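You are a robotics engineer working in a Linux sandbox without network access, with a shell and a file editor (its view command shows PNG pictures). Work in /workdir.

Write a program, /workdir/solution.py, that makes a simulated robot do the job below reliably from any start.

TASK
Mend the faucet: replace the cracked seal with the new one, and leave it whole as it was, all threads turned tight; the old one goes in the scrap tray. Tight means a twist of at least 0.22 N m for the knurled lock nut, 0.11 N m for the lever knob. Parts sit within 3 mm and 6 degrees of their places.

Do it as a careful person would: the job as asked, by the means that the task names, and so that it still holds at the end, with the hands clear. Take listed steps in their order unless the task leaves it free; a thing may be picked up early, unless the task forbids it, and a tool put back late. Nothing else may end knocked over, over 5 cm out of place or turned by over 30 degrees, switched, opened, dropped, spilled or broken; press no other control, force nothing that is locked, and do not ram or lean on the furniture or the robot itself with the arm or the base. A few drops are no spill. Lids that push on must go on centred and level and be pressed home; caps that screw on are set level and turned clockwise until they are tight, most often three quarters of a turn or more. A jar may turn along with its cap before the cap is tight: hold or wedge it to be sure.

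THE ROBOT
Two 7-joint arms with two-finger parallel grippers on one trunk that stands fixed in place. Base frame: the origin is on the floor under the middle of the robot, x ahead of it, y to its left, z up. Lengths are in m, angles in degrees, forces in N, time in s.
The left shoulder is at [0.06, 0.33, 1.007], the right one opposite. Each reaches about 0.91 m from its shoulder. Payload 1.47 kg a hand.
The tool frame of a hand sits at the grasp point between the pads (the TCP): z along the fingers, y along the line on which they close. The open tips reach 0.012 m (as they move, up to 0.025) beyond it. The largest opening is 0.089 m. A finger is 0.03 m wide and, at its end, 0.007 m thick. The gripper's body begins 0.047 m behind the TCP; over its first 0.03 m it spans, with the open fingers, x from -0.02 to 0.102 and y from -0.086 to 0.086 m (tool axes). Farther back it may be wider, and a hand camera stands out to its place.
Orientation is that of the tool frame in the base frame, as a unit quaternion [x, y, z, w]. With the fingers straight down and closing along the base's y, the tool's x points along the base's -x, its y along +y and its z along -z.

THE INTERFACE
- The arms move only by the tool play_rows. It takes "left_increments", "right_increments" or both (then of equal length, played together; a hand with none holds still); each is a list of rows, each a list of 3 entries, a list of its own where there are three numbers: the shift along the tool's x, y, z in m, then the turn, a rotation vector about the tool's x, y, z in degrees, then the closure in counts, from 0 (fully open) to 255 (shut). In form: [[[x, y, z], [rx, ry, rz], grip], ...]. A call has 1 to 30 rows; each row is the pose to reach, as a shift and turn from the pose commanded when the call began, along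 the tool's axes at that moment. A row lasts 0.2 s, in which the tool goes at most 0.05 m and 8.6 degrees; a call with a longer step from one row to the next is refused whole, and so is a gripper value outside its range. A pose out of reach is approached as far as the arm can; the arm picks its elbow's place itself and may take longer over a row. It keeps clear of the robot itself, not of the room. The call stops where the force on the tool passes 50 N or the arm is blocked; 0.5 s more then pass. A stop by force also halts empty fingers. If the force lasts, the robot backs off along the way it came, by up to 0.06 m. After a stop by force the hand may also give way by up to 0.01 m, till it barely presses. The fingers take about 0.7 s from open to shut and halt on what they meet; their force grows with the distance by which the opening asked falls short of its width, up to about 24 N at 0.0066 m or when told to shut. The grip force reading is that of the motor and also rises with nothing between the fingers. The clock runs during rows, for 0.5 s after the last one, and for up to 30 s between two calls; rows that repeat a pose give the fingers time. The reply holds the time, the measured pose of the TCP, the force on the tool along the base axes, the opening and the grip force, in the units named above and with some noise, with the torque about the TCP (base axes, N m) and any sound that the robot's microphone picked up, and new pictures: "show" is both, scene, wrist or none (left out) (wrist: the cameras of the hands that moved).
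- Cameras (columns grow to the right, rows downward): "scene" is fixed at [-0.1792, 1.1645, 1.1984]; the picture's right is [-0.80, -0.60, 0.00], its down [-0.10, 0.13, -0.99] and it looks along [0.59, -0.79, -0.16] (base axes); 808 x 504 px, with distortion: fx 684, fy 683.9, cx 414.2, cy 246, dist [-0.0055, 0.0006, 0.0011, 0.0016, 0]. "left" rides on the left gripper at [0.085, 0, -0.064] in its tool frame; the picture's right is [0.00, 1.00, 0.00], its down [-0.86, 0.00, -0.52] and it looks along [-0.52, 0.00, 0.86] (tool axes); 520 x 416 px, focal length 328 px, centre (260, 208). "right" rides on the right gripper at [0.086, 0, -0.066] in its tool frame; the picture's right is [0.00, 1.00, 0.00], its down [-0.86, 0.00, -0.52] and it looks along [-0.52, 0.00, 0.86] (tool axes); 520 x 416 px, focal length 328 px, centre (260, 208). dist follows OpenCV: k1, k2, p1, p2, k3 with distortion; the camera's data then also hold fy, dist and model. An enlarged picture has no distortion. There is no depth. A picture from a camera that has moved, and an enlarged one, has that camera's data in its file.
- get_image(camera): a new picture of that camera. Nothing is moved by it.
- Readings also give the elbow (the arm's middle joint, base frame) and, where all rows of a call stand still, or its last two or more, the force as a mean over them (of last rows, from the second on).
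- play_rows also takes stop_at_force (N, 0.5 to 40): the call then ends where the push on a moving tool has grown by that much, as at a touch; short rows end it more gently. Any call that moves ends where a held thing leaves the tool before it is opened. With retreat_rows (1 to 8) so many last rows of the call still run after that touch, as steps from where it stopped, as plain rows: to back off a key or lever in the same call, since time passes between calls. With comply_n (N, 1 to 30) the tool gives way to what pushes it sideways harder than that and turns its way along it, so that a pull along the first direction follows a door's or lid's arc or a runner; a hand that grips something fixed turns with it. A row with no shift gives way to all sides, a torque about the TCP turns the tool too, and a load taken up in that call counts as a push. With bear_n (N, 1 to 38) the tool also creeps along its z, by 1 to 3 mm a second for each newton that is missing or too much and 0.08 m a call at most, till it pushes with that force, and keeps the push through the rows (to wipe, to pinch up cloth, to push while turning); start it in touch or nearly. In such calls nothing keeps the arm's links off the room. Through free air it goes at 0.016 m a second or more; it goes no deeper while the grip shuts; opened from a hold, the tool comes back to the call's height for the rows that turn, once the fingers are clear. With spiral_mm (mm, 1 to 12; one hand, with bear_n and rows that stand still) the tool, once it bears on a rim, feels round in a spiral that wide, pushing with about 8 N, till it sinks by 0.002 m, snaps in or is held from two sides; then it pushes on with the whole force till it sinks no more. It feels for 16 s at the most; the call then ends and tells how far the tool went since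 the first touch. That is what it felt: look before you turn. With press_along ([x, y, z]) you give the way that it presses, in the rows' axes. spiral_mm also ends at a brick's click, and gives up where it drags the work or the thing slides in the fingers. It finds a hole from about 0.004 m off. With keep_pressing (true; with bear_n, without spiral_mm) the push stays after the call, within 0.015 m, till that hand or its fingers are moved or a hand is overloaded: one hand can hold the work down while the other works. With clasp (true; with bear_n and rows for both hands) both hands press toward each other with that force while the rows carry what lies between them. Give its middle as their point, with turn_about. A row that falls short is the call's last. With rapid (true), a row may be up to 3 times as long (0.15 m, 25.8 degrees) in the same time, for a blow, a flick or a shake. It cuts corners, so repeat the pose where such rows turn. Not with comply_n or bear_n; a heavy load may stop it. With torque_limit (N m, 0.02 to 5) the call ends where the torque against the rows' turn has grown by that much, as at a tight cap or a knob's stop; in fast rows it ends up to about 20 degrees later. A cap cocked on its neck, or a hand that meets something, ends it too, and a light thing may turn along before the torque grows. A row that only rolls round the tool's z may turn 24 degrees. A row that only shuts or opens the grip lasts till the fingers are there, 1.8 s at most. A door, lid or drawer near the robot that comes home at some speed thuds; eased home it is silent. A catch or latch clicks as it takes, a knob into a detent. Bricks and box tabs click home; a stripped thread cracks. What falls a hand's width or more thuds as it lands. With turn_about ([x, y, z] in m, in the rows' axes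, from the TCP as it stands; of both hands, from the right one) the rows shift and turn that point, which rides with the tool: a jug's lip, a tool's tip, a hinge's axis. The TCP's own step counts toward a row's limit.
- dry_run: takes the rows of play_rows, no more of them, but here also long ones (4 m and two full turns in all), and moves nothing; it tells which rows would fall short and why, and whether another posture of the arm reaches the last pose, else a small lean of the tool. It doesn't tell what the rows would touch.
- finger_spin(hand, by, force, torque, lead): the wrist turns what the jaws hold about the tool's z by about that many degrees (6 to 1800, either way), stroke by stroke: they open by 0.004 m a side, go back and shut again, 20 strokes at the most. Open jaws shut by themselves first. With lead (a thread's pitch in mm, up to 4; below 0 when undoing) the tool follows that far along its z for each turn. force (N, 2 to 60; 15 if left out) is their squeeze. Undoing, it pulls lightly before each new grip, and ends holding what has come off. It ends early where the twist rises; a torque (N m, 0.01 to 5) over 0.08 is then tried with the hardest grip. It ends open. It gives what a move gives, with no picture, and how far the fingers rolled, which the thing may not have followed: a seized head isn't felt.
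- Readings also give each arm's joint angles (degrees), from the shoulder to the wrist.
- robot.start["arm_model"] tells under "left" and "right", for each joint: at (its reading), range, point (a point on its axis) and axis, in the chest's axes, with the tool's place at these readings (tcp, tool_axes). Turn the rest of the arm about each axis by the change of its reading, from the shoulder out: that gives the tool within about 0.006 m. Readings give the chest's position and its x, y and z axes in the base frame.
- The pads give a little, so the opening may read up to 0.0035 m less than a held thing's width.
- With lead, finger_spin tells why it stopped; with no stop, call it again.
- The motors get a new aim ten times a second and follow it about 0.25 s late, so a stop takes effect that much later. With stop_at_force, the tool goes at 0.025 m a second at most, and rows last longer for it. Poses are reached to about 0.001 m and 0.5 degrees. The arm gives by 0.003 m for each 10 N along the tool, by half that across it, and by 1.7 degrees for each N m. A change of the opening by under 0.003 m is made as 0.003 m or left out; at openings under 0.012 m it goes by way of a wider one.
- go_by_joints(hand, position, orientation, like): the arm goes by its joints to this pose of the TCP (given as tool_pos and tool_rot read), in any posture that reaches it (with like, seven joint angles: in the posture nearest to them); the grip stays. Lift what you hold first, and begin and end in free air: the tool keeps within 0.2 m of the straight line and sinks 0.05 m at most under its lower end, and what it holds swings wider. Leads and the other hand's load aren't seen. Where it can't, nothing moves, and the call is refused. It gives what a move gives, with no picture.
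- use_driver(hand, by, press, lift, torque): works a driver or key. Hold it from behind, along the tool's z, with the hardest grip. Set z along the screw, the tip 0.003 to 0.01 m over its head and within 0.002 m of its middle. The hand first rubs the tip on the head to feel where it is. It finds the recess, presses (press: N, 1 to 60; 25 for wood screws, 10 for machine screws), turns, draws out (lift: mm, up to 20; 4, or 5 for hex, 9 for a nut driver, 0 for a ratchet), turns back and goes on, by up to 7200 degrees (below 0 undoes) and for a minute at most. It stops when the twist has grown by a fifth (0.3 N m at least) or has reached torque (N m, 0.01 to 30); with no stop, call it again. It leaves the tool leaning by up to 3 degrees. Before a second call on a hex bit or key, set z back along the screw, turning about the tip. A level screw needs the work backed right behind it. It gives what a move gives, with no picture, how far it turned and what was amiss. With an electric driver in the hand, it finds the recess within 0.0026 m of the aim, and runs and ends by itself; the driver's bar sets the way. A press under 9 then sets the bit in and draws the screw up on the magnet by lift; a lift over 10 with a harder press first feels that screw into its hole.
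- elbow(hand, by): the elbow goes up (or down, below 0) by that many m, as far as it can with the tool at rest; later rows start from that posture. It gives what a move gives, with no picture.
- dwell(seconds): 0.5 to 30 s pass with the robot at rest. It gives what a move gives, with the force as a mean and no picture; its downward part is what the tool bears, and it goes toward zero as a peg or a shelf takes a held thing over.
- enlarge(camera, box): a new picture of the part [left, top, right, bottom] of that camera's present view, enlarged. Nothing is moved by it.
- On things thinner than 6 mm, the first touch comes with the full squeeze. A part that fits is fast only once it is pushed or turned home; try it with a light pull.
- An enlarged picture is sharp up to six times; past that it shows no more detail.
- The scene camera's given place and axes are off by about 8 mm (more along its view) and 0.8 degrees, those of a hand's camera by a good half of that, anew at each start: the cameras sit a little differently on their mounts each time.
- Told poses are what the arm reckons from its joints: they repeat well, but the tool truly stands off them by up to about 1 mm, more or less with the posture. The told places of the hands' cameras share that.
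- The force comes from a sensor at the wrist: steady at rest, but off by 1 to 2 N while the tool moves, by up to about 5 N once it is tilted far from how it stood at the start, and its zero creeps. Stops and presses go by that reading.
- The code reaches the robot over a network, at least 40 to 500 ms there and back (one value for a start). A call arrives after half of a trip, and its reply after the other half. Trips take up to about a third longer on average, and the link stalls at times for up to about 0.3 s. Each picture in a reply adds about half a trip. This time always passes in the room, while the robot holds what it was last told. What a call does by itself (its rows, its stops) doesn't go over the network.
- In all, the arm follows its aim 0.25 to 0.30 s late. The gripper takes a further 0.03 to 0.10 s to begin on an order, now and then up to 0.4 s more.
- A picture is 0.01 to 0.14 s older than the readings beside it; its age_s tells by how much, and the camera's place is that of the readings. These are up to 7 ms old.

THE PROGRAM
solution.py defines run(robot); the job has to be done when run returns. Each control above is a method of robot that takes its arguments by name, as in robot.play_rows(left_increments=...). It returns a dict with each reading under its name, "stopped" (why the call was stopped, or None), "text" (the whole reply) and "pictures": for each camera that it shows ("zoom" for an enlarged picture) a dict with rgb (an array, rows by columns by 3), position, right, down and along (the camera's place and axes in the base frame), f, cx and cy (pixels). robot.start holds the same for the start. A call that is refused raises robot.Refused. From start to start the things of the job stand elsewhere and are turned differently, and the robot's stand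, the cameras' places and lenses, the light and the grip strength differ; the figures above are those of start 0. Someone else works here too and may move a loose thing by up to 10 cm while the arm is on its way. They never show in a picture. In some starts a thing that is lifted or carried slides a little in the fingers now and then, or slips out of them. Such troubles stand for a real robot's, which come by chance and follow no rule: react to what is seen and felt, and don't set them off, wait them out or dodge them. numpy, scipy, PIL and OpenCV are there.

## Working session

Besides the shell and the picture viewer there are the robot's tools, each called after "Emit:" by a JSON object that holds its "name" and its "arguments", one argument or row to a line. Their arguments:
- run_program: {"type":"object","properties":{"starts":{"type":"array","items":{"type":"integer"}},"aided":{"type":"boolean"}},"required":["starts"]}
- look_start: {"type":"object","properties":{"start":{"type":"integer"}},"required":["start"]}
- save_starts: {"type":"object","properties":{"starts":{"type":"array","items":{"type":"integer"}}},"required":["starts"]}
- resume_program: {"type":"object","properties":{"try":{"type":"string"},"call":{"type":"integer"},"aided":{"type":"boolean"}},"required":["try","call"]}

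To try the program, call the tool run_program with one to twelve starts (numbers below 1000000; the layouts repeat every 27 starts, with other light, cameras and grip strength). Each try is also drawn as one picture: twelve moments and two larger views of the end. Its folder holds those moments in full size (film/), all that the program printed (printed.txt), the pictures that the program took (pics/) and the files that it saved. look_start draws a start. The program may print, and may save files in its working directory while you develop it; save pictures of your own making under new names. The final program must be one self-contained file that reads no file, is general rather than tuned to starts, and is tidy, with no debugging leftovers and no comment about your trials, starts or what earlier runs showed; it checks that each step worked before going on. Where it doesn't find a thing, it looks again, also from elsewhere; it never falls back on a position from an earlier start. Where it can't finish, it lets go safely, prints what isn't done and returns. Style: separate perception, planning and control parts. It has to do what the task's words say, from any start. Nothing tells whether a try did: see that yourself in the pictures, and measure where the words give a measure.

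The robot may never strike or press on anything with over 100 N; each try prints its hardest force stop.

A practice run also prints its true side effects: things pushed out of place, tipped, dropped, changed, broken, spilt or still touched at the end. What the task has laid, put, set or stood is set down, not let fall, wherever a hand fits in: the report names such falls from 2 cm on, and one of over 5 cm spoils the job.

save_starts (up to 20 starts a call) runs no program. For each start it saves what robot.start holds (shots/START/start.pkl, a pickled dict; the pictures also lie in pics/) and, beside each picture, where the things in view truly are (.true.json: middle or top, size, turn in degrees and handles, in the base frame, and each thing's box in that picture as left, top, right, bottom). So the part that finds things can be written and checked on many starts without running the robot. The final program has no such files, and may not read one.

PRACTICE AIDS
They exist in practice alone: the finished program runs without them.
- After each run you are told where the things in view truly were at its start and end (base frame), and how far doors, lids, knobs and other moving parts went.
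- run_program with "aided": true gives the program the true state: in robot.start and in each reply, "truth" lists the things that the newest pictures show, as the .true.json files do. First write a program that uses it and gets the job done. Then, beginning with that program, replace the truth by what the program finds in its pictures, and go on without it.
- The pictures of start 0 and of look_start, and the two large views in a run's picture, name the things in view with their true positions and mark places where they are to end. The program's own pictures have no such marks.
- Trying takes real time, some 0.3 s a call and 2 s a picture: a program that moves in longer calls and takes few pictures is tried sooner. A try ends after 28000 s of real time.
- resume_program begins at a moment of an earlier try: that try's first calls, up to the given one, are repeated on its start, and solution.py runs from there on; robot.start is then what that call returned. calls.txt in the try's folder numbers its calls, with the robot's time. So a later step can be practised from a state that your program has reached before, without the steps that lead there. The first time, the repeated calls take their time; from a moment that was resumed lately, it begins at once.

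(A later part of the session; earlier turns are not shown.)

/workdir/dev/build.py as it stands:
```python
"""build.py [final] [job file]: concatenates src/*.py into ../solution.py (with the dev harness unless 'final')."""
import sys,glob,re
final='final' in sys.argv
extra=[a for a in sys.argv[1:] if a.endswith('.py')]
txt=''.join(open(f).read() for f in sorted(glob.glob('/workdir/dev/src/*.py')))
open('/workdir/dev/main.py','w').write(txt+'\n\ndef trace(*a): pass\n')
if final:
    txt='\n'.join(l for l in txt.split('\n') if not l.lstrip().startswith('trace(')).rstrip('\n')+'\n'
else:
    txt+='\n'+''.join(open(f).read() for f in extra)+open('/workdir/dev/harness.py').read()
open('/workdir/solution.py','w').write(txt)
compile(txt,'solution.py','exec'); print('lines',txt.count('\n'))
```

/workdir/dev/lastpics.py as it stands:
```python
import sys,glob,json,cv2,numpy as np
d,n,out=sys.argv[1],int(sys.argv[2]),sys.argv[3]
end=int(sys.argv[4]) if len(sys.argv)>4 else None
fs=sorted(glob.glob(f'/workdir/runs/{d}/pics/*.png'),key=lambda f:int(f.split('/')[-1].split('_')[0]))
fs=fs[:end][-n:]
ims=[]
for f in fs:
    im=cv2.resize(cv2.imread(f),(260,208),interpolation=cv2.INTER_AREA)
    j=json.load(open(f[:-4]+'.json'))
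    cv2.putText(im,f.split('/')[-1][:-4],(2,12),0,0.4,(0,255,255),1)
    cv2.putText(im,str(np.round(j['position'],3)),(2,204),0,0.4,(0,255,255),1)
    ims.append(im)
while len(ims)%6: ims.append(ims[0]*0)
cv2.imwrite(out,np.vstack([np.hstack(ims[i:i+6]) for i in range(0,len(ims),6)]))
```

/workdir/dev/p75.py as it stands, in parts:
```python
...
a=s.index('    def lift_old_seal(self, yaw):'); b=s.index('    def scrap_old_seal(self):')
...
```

```bash
cd /workdir/dev; python3 build.py final; cd ..; awk 'length>120{print FILENAME": "FNR}' solution.py; grep -n "trace\|open(\|pickle\|truth\|print(" solution.py; python3 -m pyflakes solution.py 2>&1 | head; python3 - <<'E'
import ast,re,collections
src=open('/workdir/solution.py').read(); t=ast.parse(src)
words=collections.Counter(re.findall(r'[A-Za-z_]\w*',src))
for n in ast.walk(t):
    if isinstance(n,(ast.FunctionDef,ast.ClassDef)) and words[n.name]<2 and not n.name.startswith('__'): print('unused def',n.name)
for n in t.body:
    if isinstance(n,ast.Assign):
        for x in ast.walk(n):
            if isinstance(x,ast.Name) and isinstance(x.ctx,ast.Store) and words[x.id]<2: print('unused const',x.id)
for f in ast.walk(t):
    if isinstance(f,ast.FunctionDef):
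        st={x.id for x in ast.walk(f) if isinstance(x,ast.Name) and isinstance(x.ctx,ast.Store)}|{a.arg for a in f.args.args}
        ld={x.id for x in ast.walk(f) if isinstance(x,ast.Name) and isinstance(x.ctx,ast.Load)}
        u=st-ld-{'_','self'}
        if u: print('unused local',f.name,u)
E
grep -n "#" solution.py | grep -v "=====" | cut -c1-140
```

```text
lines 2413
1056:        likeness = [sum(max(0, np.trace(p.axes.T @ other.axes) - 2) for other in blocked) for p in poses]
2408:        print("The faucet is mended.")
2410:        print(f"Stopped: {trouble}. Not done: " + "; ".join(step[0] for step in steps) + ".")
python3.13: No module named pyflakes
29:# Geometry
132:# Shapes of the things
251:LOAD = Shape(ring_section(0, 34, 34))  # encloses any of the small parts
341:SOFT_GRIP = 0.038  # the opening that carries a seal without folding it
345:# Perception
394:        self.error = 0.008  # how far off it may see a near thing
670:    SHADED = -0.3  # how cool the table can look in a shadow; the floor looks like that too
779:# Planning
1206:# Control
1345:# Skills: surveying the bench, and handling the things on it
1348:LEAST_SQUEEZE = 0.6  # jaws that rest with less hold nothing
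1478:        self.left_at = Pose(bench.foot)  # where the last part has left the jaws
1479:        self.blocked = []  # the grasps that have failed since the last good one
1481:        self.uncover = None  # the way to get a part from under the spout, where there is one
1512:    # ---- searching
1584:    # ---- holding
1631:    # ---- taking and setting down
1794:# The job
1797:TURNS = 6  # of both threads
1798:DRAG = 1.1  # how far the lock nut takes the spout along as it gets tight
1831:    # ---- looking at the faucet
1866:    # ---- taking apart
1930:    # ---- the spout
2137:    # ---- the seals
2293:    # ---- building up
```

Emit:
{"name": "run_program", "arguments": {
  "starts": [4060,4061,4062,4063,4064,4065,4066,4067,4068,4069,4070,4071]
}}

```text
start 4060: the program ran to its end; ended at 1730 s after 776 calls; force stops 0; side effects: none; picture: runs/083_start4060/film.png
truly, at the start (base frame, m): new seal middle [0.485, 0.031, 0.744], turned 54.0 degrees; swivel spout middle [0.641, 0.188, 0.868], turned -70.0 degrees; blue top seal middle [0.67, 0.11, 0.871], turned -90.0 degrees; glide ring middle [0.67, 0.11, 0.88], turned -90.0 degrees; dome cover middle [0.67, 0.11, 0.905], turned -90.0 degrees; faucet lever middle [0.67, 0.079, 0.923], turned -90.0 degrees; knurled lock nut middle [0.67, 0.11, 0.891], turned -90.0 degrees; lever knob middle [0.67, 0.11, 0.943], turned -90.0 degrees; cracked seal middle [0.67, 0.11, 0.812], turned -90.0 degrees; scrap tray top [0.691, -0.057, 0.743], turned -16.0 degrees
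truly, at the end (base frame, m): new seal middle [0.669, 0.11, 0.812], turned 123.0 degrees; swivel spout middle [0.642, 0.188, 0.868], turned -70.0 degrees; blue top seal middle [0.67, 0.109, 0.871], turned -90.0 degrees; glide ring middle [0.67, 0.109, 0.88], turned -91.0 degrees; dome cover middle [0.671, 0.11, 0.905], turned -86.0 degrees; faucet lever middle [0.67, 0.079, 0.923], turned -90.0 degrees; knurled lock nut middle [0.67, 0.11, 0.891], turned 19.0 degrees; lever knob middle [0.67, 0.11, 0.943], turned -146.0 degrees; cracked seal middle [0.691, -0.057, 0.748], turned -123.0 degrees; scrap tray top [0.691, -0.057, 0.743], turned -16.0 degrees; scrap tray middle [0.691, -0.057, 0.754], turned -16.0 degrees; leg socket middle [0.51, -0.397, 0.762], turned 0.0 degrees; cabinet floor panel middle [0.605, -0.622, 0.749], turned -90.0 degrees
The faucet is mended.

start 4061: the program ran to its end; ended at 1467 s after 682 calls; force stops 0; side effects: none; picture: runs/083_start4061/film.png
truly, at the start (base frame, m): new seal middle [0.654, 0.322, 0.744], turned -169.0 degrees; swivel spout middle [0.641, 0.288, 0.868], turned -70.0 degrees; blue top seal middle [0.67, 0.21, 0.871], turned -90.0 degrees; glide ring middle [0.67, 0.21, 0.88], turned -90.0 degrees; dome cover middle [0.67, 0.21, 0.905], turned -90.0 degrees; faucet lever middle [0.67, 0.179, 0.923], turned -90.0 degrees; knurled lock nut middle [0.67, 0.21, 0.891], turned -90.0 degrees; lever knob middle [0.67, 0.21, 0.943], turned -90.0 degrees; cracked seal middle [0.67, 0.21, 0.812], turned -90.0 degrees; scrap tray top [0.581, 0.002, 0.743], turned -148.0 degrees
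truly, at the end (base frame, m): new seal middle [0.67, 0.21, 0.812], turned 144.0 degrees; swivel spout middle [0.641, 0.288, 0.868], turned -70.0 degrees; blue top seal middle [0.67, 0.21, 0.871], turned -91.0 degrees; glide ring middle [0.67, 0.209, 0.88], turned -92.0 degrees; dome cover middle [0.67, 0.21, 0.905], turned -104.0 degrees; faucet lever middle [0.67, 0.178, 0.923], turned -89.0 degrees; knurled lock nut middle [0.67, 0.21, 0.891], turned 18.0 degrees; lever knob middle [0.67, 0.21, 0.943], turned -149.0 degrees; cracked seal middle [0.579, 0.002, 0.748], turned 134.0 degrees; scrap tray top [0.581, 0.002, 0.743], turned -148.0 degrees; scrap tray middle [0.581, 0.002, 0.754], turned -148.0 degrees; cabinet floor panel middle [0.605, -0.522, 0.749], turned -90.0 degrees; faucet leaflet middle [0.933, -0.022, 0.873], turned -74.0 degrees
The faucet is mended.

start 4062: the program ran to its end; ended at 1498 s after 690 calls; force stops 0; side effects: none; picture: runs/083_start4062/film.png
truly, at the start (base frame, m): new seal middle [0.728, -0.046, 0.744], turned 178.0 degrees; swivel spout middle [0.641, 0.188, 0.868], turned -70.0 degrees; blue top seal middle [0.67, 0.11, 0.871], turned -90.0 degrees; glide ring middle [0.67, 0.11, 0.88], turned -90.0 degrees; dome cover middle [0.67, 0.11, 0.905], turned -90.0 degrees; faucet lever middle [0.67, 0.079, 0.923], turned -90.0 degrees; knurled lock nut middle [0.67, 0.11, 0.891], turned -90.0 degrees; lever knob middle [0.67, 0.11, 0.943], turned -90.0 degrees; cracked seal middle [0.67, 0.11, 0.812], turned -90.0 degrees; scrap tray top [0.573, -0.082, 0.743], turned 80.0 degrees; scrap tray middle [0.573, -0.082, 0.754], turned 80.0 degrees; leg socket middle [0.51, -0.315, 0.762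], turned 0.0 degrees
truly, at the end (base frame, m): new seal middle [0.67, 0.11, 0.812], turned -79.0 degrees; swivel spout middle [0.641, 0.188, 0.868], turned -70.0 degrees; blue top seal middle [0.67, 0.11, 0.871], turned -91.0 degrees; glide ring middle [0.67, 0.109, 0.88], turned -1.0 degrees; dome cover middle [0.671, 0.11, 0.905], turned -105.0 degrees; faucet lever middle [0.67, 0.078, 0.923], turned -90.0 degrees; knurled lock nut middle [0.67, 0.11, 0.891], turned 42.0 degrees; lever knob middle [0.67, 0.11, 0.943], turned -149.0 degrees; cracked seal middle [0.571, -0.083, 0.748], turned -113.0 degrees; scrap tray top [0.573, -0.082, 0.743], turned 80.0 degrees; scrap tray middle [0.573, -0.082, 0.754], turned 80.0 degrees; leg socket middle [0.51, -0.397, 0.762], turned 0.0 degrees; cabinet floor panel middle [0.605, -0.622, 0.749], turned -90.0 degrees
The faucet is mended.

start 4063: the program ran to its end; ended at 1555 s after 764 calls; force stops 0; side effects: none; picture: runs/083_start4063/film.png
truly, at the start (base frame, m): new seal middle [0.579, 0.13, 0.744], turned 75.0 degrees; swivel spout middle [0.568, 0.269, 0.868], turned -25.0 degrees; blue top seal middle [0.644, 0.233, 0.871], turned -45.0 degrees; glide ring middle [0.644, 0.233, 0.88], turned -45.0 degrees; dome cover middle [0.644, 0.233, 0.905], turned -45.0 degrees; faucet lever middle [0.666, 0.211, 0.923], turned -45.0 degrees; knurled lock nut middle [0.644, 0.233, 0.891], turned -45.0 degrees; lever knob middle [0.644, 0.233, 0.943], turned -45.0 degrees; cracked seal middle [0.644, 0.233, 0.812], turned -45.0 degrees; scrap tray top [0.827, 0.014, 0.743], turned -45.0 degrees
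truly, at the end (base frame, m): new seal middle [0.643, 0.233, 0.813], turned 114.0 degrees; swivel spout middle [0.568, 0.269, 0.868], turned -26.0 degrees; blue top seal middle [0.644, 0.233, 0.871], turned -47.0 degrees; glide ring middle [0.644, 0.233, 0.88], turned -43.0 degrees; dome cover middle [0.644, 0.233, 0.905], turned -44.0 degrees; faucet lever middle [0.666, 0.211, 0.923], turned -45.0 degrees; knurled lock nut middle [0.644, 0.233, 0.891], turned 81.0 degrees; lever knob middle [0.644, 0.233, 0.943], turned -103.0 degrees; cracked seal middle [0.826, 0.014, 0.748], turned -99.0 degrees; scrap tray top [0.828, 0.014, 0.743], turned -45.0 degrees; scrap tray middle [0.828, 0.014, 0.754], turned -45.0 degrees
The faucet is mended.

start 4064: the program ran to its end; ended at 1606 s after 708 calls; force stops 0; side effects: none; picture: runs/083_start4064/film.png
truly, at the start (base frame, m): new seal middle [0.485, 0.059, 0.744], turned 28.0 degrees; swivel spout middle [0.641, 0.138, 0.868], turned -70.0 degrees; blue top seal middle [0.67, 0.06, 0.871], turned -90.0 degrees; glide ring middle [0.67, 0.06, 0.88], turned -90.0 degrees; dome cover middle [0.67, 0.06, 0.905], turned -90.0 degrees; faucet lever middle [0.67, 0.029, 0.923], turned -90.0 degrees; knurled lock nut middle [0.67, 0.06, 0.891], turned -90.0 degrees; lever knob middle [0.67, 0.06, 0.943], turned -90.0 degrees; cracked seal middle [0.67, 0.06, 0.812], turned -90.0 degrees; scrap tray top [0.542, -0.115, 0.743], turned 76.0 degrees
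truly, at the end (base frame, m): swivel spout middle [0.643, 0.139, 0.868], turned -72.0 degrees; glide ring middle [0.67, 0.059, 0.88], turned -106.0 degrees; dome cover middle [0.67, 0.06, 0.905], turned -99.0 degrees; faucet lever middle [0.67, 0.029, 0.923], turned -90.0 degrees; knurled lock nut middle [0.67, 0.06, 0.891], turned -142.0 degrees; lever knob middle [0.67, 0.06, 0.943], turned -162.0 degrees; cracked seal middle [0.545, -0.112, 0.748], turned 150.0 degrees; scrap tray top [0.542, -0.115, 0.743], turned 76.0 degrees; scrap tray middle [0.542, -0.115, 0.754], turned 76.0 degrees; faucet leaflet middle [0.916, -0.084, 0.873], turned -96.0 degrees; leg socket middle [0.51, -0.447, 0.762], turned 0.0 degrees; cabinet floor panel middle [0.605, -0.672, 0.749], turned -90.0 degrees; leg socket middle [0.612, -0.447, 0.762], turned 0.0 degrees; leg socket middle [0.51, -0.365, 0.762], turned 0.0 degrees
The faucet is mended.

start 4065: the program ran to its end; ended at 1688 s after 860 calls; force stops 0; side effects: none; picture: runs/083_start4065/film.png
truly, at the start (base frame, m): new seal middle [0.687, 0.191, 0.744], turned -164.0 degrees; swivel spout middle [0.568, 0.127, 0.868], turned -25.0 degrees; blue top seal middle [0.643, 0.092, 0.871], turned -45.0 degrees; glide ring middle [0.643, 0.092, 0.88], turned -45.0 degrees; dome cover middle [0.643, 0.092, 0.905], turned -45.0 degrees; faucet lever middle [0.666, 0.07, 0.923], turned -45.0 degrees; knurled lock nut middle [0.643, 0.092, 0.891], turned -45.0 degrees; lever knob middle [0.643, 0.092, 0.943], turned -45.0 degrees; cracked seal middle [0.643, 0.092, 0.812], turned -45.0 degrees; scrap tray top [0.827, -0.127, 0.743], turned -45.0 degrees
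truly, at the end (base frame, m): new seal middle [0.643, 0.093, 0.812], turned -169.0 degrees; swivel spout middle [0.568, 0.127, 0.868], turned -25.0 degrees; blue top seal middle [0.644, 0.091, 0.871], turned -43.0 degrees; glide ring middle [0.644, 0.091, 0.88], turned -109.0 degrees; dome cover middle [0.644, 0.092, 0.905], turned -50.0 degrees; faucet lever middle [0.666, 0.07, 0.923], turned -45.0 degrees; knurled lock nut middle [0.643, 0.092, 0.891], turned -10.0 degrees; lever knob middle [0.643, 0.092, 0.943], turned -105.0 degrees; cracked seal middle [0.811, -0.134, 0.748], turned -59.0 degrees; scrap tray top [0.827, -0.127, 0.743], turned -45.0 degrees; faucet leaflet middle [0.929, 0.223, 0.873], turned -43.0 degrees; scrap tray middle [0.827, -0.127, 0.754], turned -45.0 degrees
The faucet is mended.

start 4066: the program ran to its end; ended at 1772 s after 921 calls; force stops 0; side effects: none; picture: runs/083_start4066/film.png
truly, at the start (base frame, m): new seal middle [0.578, 0.068, 0.744], turned -108.0 degrees; swivel spout middle [0.568, 0.198, 0.868], turned -25.0 degrees; blue top seal middle [0.643, 0.163, 0.871], turned -45.0 degrees; glide ring middle [0.643, 0.163, 0.88], turned -45.0 degrees; dome cover middle [0.644, 0.162, 0.905], turned -45.0 degrees; faucet lever middle [0.666, 0.14, 0.923], turned -45.0 degrees; knurled lock nut middle [0.644, 0.162, 0.891], turned -45.0 degrees; lever knob middle [0.644, 0.162, 0.943], turned -45.0 degrees; cracked seal middle [0.644, 0.162, 0.812], turned -45.0 degrees; scrap tray top [0.827, -0.057, 0.743], turned -45.0 degrees
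truly, at the end (base frame, m): new seal middle [0.643, 0.162, 0.812], turned 55.0 degrees; swivel spout middle [0.568, 0.197, 0.868], turned -25.0 degrees; blue top seal middle [0.643, 0.162, 0.871], turned -45.0 degrees; glide ring middle [0.644, 0.162, 0.88], turned -43.0 degrees; dome cover middle [0.644, 0.162, 0.905], turned -47.0 degrees; faucet lever middle [0.666, 0.14, 0.923], turned -44.0 degrees; knurled lock nut middle [0.644, 0.162, 0.891], turned -18.0 degrees; lever knob middle [0.644, 0.162, 0.943], turned 51.0 degrees; cracked seal middle [0.818, -0.055, 0.748], turned -101.0 degrees; scrap tray top [0.827, -0.056, 0.743], turned -45.0 degrees; faucet leaflet middle [0.913, 0.212, 0.873], turned -45.0 degrees; scrap tray middle [0.827, -0.056, 0.754], turned -45.0 degrees
The faucet is mended.

start 4067: the program ran to its end; ended at 1758 s after 733 calls; force stops 0; side effects: none; picture: runs/083_start4067/film.png
truly, at the start (base frame, m): new seal middle [0.602, 0.139, 0.744], turned -26.0 degrees; swivel spout middle [0.691, 0.338, 0.868], turned -70.0 degrees; blue top seal middle [0.72, 0.26, 0.871], turned -90.0 degrees; glide ring middle [0.72, 0.26, 0.88], turned -90.0 degrees; dome cover middle [0.72, 0.26, 0.905], turned -90.0 degrees; faucet lever middle [0.72, 0.229, 0.923], turned -90.0 degrees; knurled lock nut middle [0.72, 0.26, 0.891], turned -90.0 degrees; lever knob middle [0.72, 0.26, 0.943], turned -90.0 degrees; cracked seal middle [0.72, 0.26, 0.812], turned -90.0 degrees; scrap tray top [0.695, -0.025, 0.743], turned -90.0 degrees; leg socket middle [0.56, -0.165, 0.762], turned 0.0 degrees
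truly, at the end (base frame, m): new seal middle [0.72, 0.26, 0.812], turned 44.0 degrees; swivel spout middle [0.692, 0.338, 0.868], turned -71.0 degrees; blue top seal middle [0.72, 0.26, 0.871], turned -91.0 degrees; glide ring middle [0.72, 0.259, 0.88], turned -92.0 degrees; dome cover middle [0.721, 0.26, 0.905], turned -102.0 degrees; faucet lever middle [0.72, 0.228, 0.923], turned -91.0 degrees; knurled lock nut middle [0.72, 0.26, 0.891], turned 9.0 degrees; lever knob middle [0.72, 0.26, 0.943], turned -148.0 degrees; cracked seal middle [0.695, -0.024, 0.748], turned 160.0 degrees; scrap tray top [0.695, -0.025, 0.743], turned -90.0 degrees; scrap tray middle [0.695, -0.025, 0.754], turned -90.0 degrees; faucet leaflet middle [1.032, 0.13, 0.873], turned -93.0 degrees
The faucet is mended.

start 4068: the program ran to its end; ended at 1501 s after 741 calls; force stops 0; side effects: none; picture: runs/083_start4068/film.png
truly, at the start (base frame, m): new seal middle [0.68, 0.013, 0.744], turned 153.0 degrees; swivel spout middle [0.641, 0.188, 0.868], turned -70.0 degrees; blue top seal middle [0.67, 0.11, 0.871], turned -90.0 degrees; glide ring middle [0.67, 0.11, 0.88], turned -90.0 degrees; dome cover middle [0.67, 0.11, 0.905], turned -90.0 degrees; faucet lever middle [0.67, 0.079, 0.923], turned -90.0 degrees; knurled lock nut middle [0.67, 0.11, 0.891], turned -90.0 degrees; lever knob middle [0.67, 0.11, 0.943], turned -90.0 degrees; cracked seal middle [0.67, 0.11, 0.812], turned -90.0 degrees; scrap tray top [0.678, -0.113, 0.743], turned 18.0 degrees
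truly, at the end (base frame, m): new seal middle [0.669, 0.111, 0.812], turned -98.0 degrees; swivel spout middle [0.641, 0.188, 0.868], turned -70.0 degrees; blue top seal middle [0.67, 0.109, 0.871], turned -92.0 degrees; glide ring middle [0.67, 0.109, 0.88], turned -89.0 degrees; dome cover middle [0.67, 0.11, 0.905], turned -105.0 degrees; faucet lever middle [0.671, 0.079, 0.923], turned -89.0 degrees; knurled lock nut middle [0.67, 0.11, 0.891], turned 29.0 degrees; lever knob middle [0.608, 0.108, 0.75], turned 178.0 degrees; cracked seal middle [0.676, -0.112, 0.748], turned 169.0 degrees; scrap tray top [0.678, -0.113, 0.743], turned 18.0 degrees; scrap tray middle [0.678, -0.113, 0.754], turned 18.0 degrees; leg socket middle [0.51, -0.397, 0.762], turned 0.0 degrees; cabinet floor panel middle [0.605, -0.622, 0.749], turned -90.0 degrees
Stopped: the lever knob cannot be got at. Not done: put back the lever knob; take the hand clear.

start 4069: the program ran to its end; ended at 1533 s after 703 calls; force stops 0; side effects: none; picture: runs/083_start4069/film.png
truly, at the start (base frame, m): new seal middle [0.656, 0.041, 0.744], turned -95.0 degrees; swivel spout middle [0.641, 0.288, 0.868], turned -70.0 degrees; blue top seal middle [0.67, 0.21, 0.871], turned -90.0 degrees; glide ring middle [0.67, 0.21, 0.88], turned -90.0 degrees; dome cover middle [0.67, 0.21, 0.905], turned -90.0 degrees; faucet lever middle [0.67, 0.179, 0.923], turned -90.0 degrees; knurled lock nut middle [0.67, 0.21, 0.891], turned -90.0 degrees; lever knob middle [0.67, 0.21, 0.943], turned -90.0 degrees; cracked seal middle [0.67, 0.21, 0.812], turned -90.0 degrees; scrap tray top [0.645, -0.075, 0.743], turned -90.0 degrees
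truly, at the end (base frame, m): new seal middle [0.669, 0.21, 0.813], turned -69.0 degrees; swivel spout middle [0.642, 0.288, 0.868], turned -70.0 degrees; blue top seal middle [0.67, 0.209, 0.871], turned -91.0 degrees; glide ring middle [0.67, 0.209, 0.88], turned -59.0 degrees; dome cover middle [0.67, 0.211, 0.905], turned -106.0 degrees; faucet lever middle [0.671, 0.178, 0.923], turned -90.0 degrees; knurled lock nut middle [0.67, 0.21, 0.891], turned 19.0 degrees; lever knob middle [0.67, 0.21, 0.943], turned -148.0 degrees; cracked seal middle [0.645, -0.073, 0.748], turned 145.0 degrees; scrap tray top [0.646, -0.075, 0.743], turned -90.0 degrees; cabinet floor panel middle [0.605, -0.522, 0.749], turned -90.0 degrees; scrap tray middle [0.646, -0.075, 0.754], turned -90.0 degrees; cabinet leg middle [0.655, -0.742, 0.787], turned -90.0 degrees
The faucet is mended.

start 4070: the program ran to its end; ended at 1396 s after 698 calls; force stops 0; side effects: none; picture: runs/083_start4070/film.png
truly, at the start (base frame, m): new seal middle [0.593, -0.026, 0.744], turned -154.0 degrees; swivel spout middle [0.568, 0.198, 0.868], turned -25.0 degrees; blue top seal middle [0.643, 0.163, 0.871], turned -45.0 degrees; glide ring middle [0.643, 0.163, 0.88], turned -45.0 degrees; dome cover middle [0.644, 0.162, 0.905], turned -45.0 degrees; faucet lever middle [0.666, 0.14, 0.923], turned -45.0 degrees; knurled lock nut middle [0.644, 0.162, 0.891], turned -45.0 degrees; lever knob middle [0.644, 0.162, 0.943], turned -45.0 degrees; cracked seal middle [0.644, 0.162, 0.812], turned -45.0 degrees; scrap tray top [0.827, -0.057, 0.743], turned -45.0 degrees
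truly, at the end (base frame, m): new seal middle [0.643, 0.162, 0.812], turned -79.0 degrees; swivel spout middle [0.568, 0.197, 0.868], turned -24.0 degrees; glide ring middle [0.644, 0.162, 0.88], turned -44.0 degrees; dome cover middle [0.644, 0.163, 0.905], turned -45.0 degrees; faucet lever middle [0.666, 0.14, 0.923], turned -45.0 degrees; knurled lock nut middle [0.644, 0.162, 0.891], turned 74.0 degrees; lever knob middle [0.644, 0.162, 0.943], turned -103.0 degrees; cracked seal middle [0.826, -0.055, 0.748], turned -101.0 degrees; scrap tray top [0.828, -0.057, 0.743], turned -45.0 degrees; scrap tray middle [0.828, -0.057, 0.754], turned -45.0 degrees
The faucet is mended.

start 4071: the program ran to its end; ended at 1423 s after 692 calls; force stops 0; side effects: none; picture: runs/083_start4071/film.png
truly, at the start (base frame, m): new seal middle [0.53, 0.072, 0.744], turned 117.0 degrees; swivel spout middle [0.641, 0.238, 0.868], turned -70.0 degrees; blue top seal middle [0.67, 0.16, 0.871], turned -90.0 degrees; glide ring middle [0.67, 0.16, 0.88], turned -90.0 degrees; dome cover middle [0.67, 0.16, 0.905], turned -90.0 degrees; faucet lever middle [0.67, 0.129, 0.923], turned -90.0 degrees; knurled lock nut middle [0.67, 0.16, 0.891], turned -90.0 degrees; lever knob middle [0.67, 0.16, 0.943], turned -90.0 degrees; cracked seal middle [0.67, 0.16, 0.812], turned -90.0 degrees; scrap tray top [0.645, -0.125, 0.743], turned -90.0 degrees
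truly, at the end (base frame, m): new seal middle [0.669, 0.16, 0.812], turned -173.0 degrees; swivel spout middle [0.641, 0.238, 0.868], turned -70.0 degrees; glide ring middle [0.67, 0.159, 0.88], turned -104.0 degrees; dome cover middle [0.67, 0.16, 0.905], turned -90.0 degrees; faucet lever middle [0.67, 0.129, 0.923], turned -90.0 degrees; knurled lock nut middle [0.67, 0.16, 0.891], turned 27.0 degrees; lever knob middle [0.67, 0.16, 0.943], turned 26.0 degrees; cracked seal middle [0.644, -0.123, 0.748], turned 153.0 degrees; scrap tray top [0.646, -0.125, 0.743], turned -90.0 degrees; cabinet floor panel middle [0.605, -0.572, 0.749], turned -90.0 degrees; scrap tray middle [0.646, -0.125, 0.754], turned -90.0 degrees; faucet leaflet middle [0.949, -0.022, 0.873], turned -71.0 degrees; leg socket middle [0.51, -0.347, 0.762], turned 0.0 degrees
The faucet is mended.
```

```bash
cd /workdir/dev; cp ../solution.py final_v080.py; tail -48 ../runs/083_start4068/calls.txt | cut -c1-130; python3 lastpics.py ../runs/083_start4068 9 /tmp/m1.png
```

```text
694 1404.9 s enlarge
695 1408.2 s play_rows
696 1409.6 s play_rows
697 1411.0 s play_rows
698 1414.1 s play_rows
699 1415.5 s play_rows
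700 1416.9 s play_rows
701 1417.1 s enlarge
702 1422.4 s play_rows
703 1423.8 s play_rows
704 1425.2 s play_rows
705 1426.6 s play_rows
706 1428.0 s play_rows
707 1429.4 s play_rows
708 1429.7 s enlarge
709 1431.3 s play_rows
710 1434.8 s play_rows
711 1436.2 s play_rows
712 1437.6 s play_rows
713 1439.9 s play_rows
714 1441.3 s play_rows
715 1442.6 s play_rows
716 1442.9 s enlarge
717 1444.6 s play_rows
718 1445.9 s play_rows
719 1450.1 s play_rows
720 1451.6 s play_rows
721 1453.2 s play_rows
722 1454.8 s play_rows
723 1456.4 s play_rows
724 1457.9 s play_rows
725 1459.2 s play_rows
726 1462.7 s play_rows
727 1464.1 s play_rows
728 1464.3 s enlarge
729 1466.2 s play_rows
730 1468.2 s play_rows
731 1469.6 s play_rows
732 1472.0 s play_rows
733 1472.2 s get_image
734 1473.0 s enlarge
735 1479.6 s play_rows
736 1481.1 s play_rows
737 1481.4 s enlarge
738 1491.5 s play_rows
739 1497.7 s play_rows
740 1498.9 s play_rows
741 1500.8 s play_rows
```

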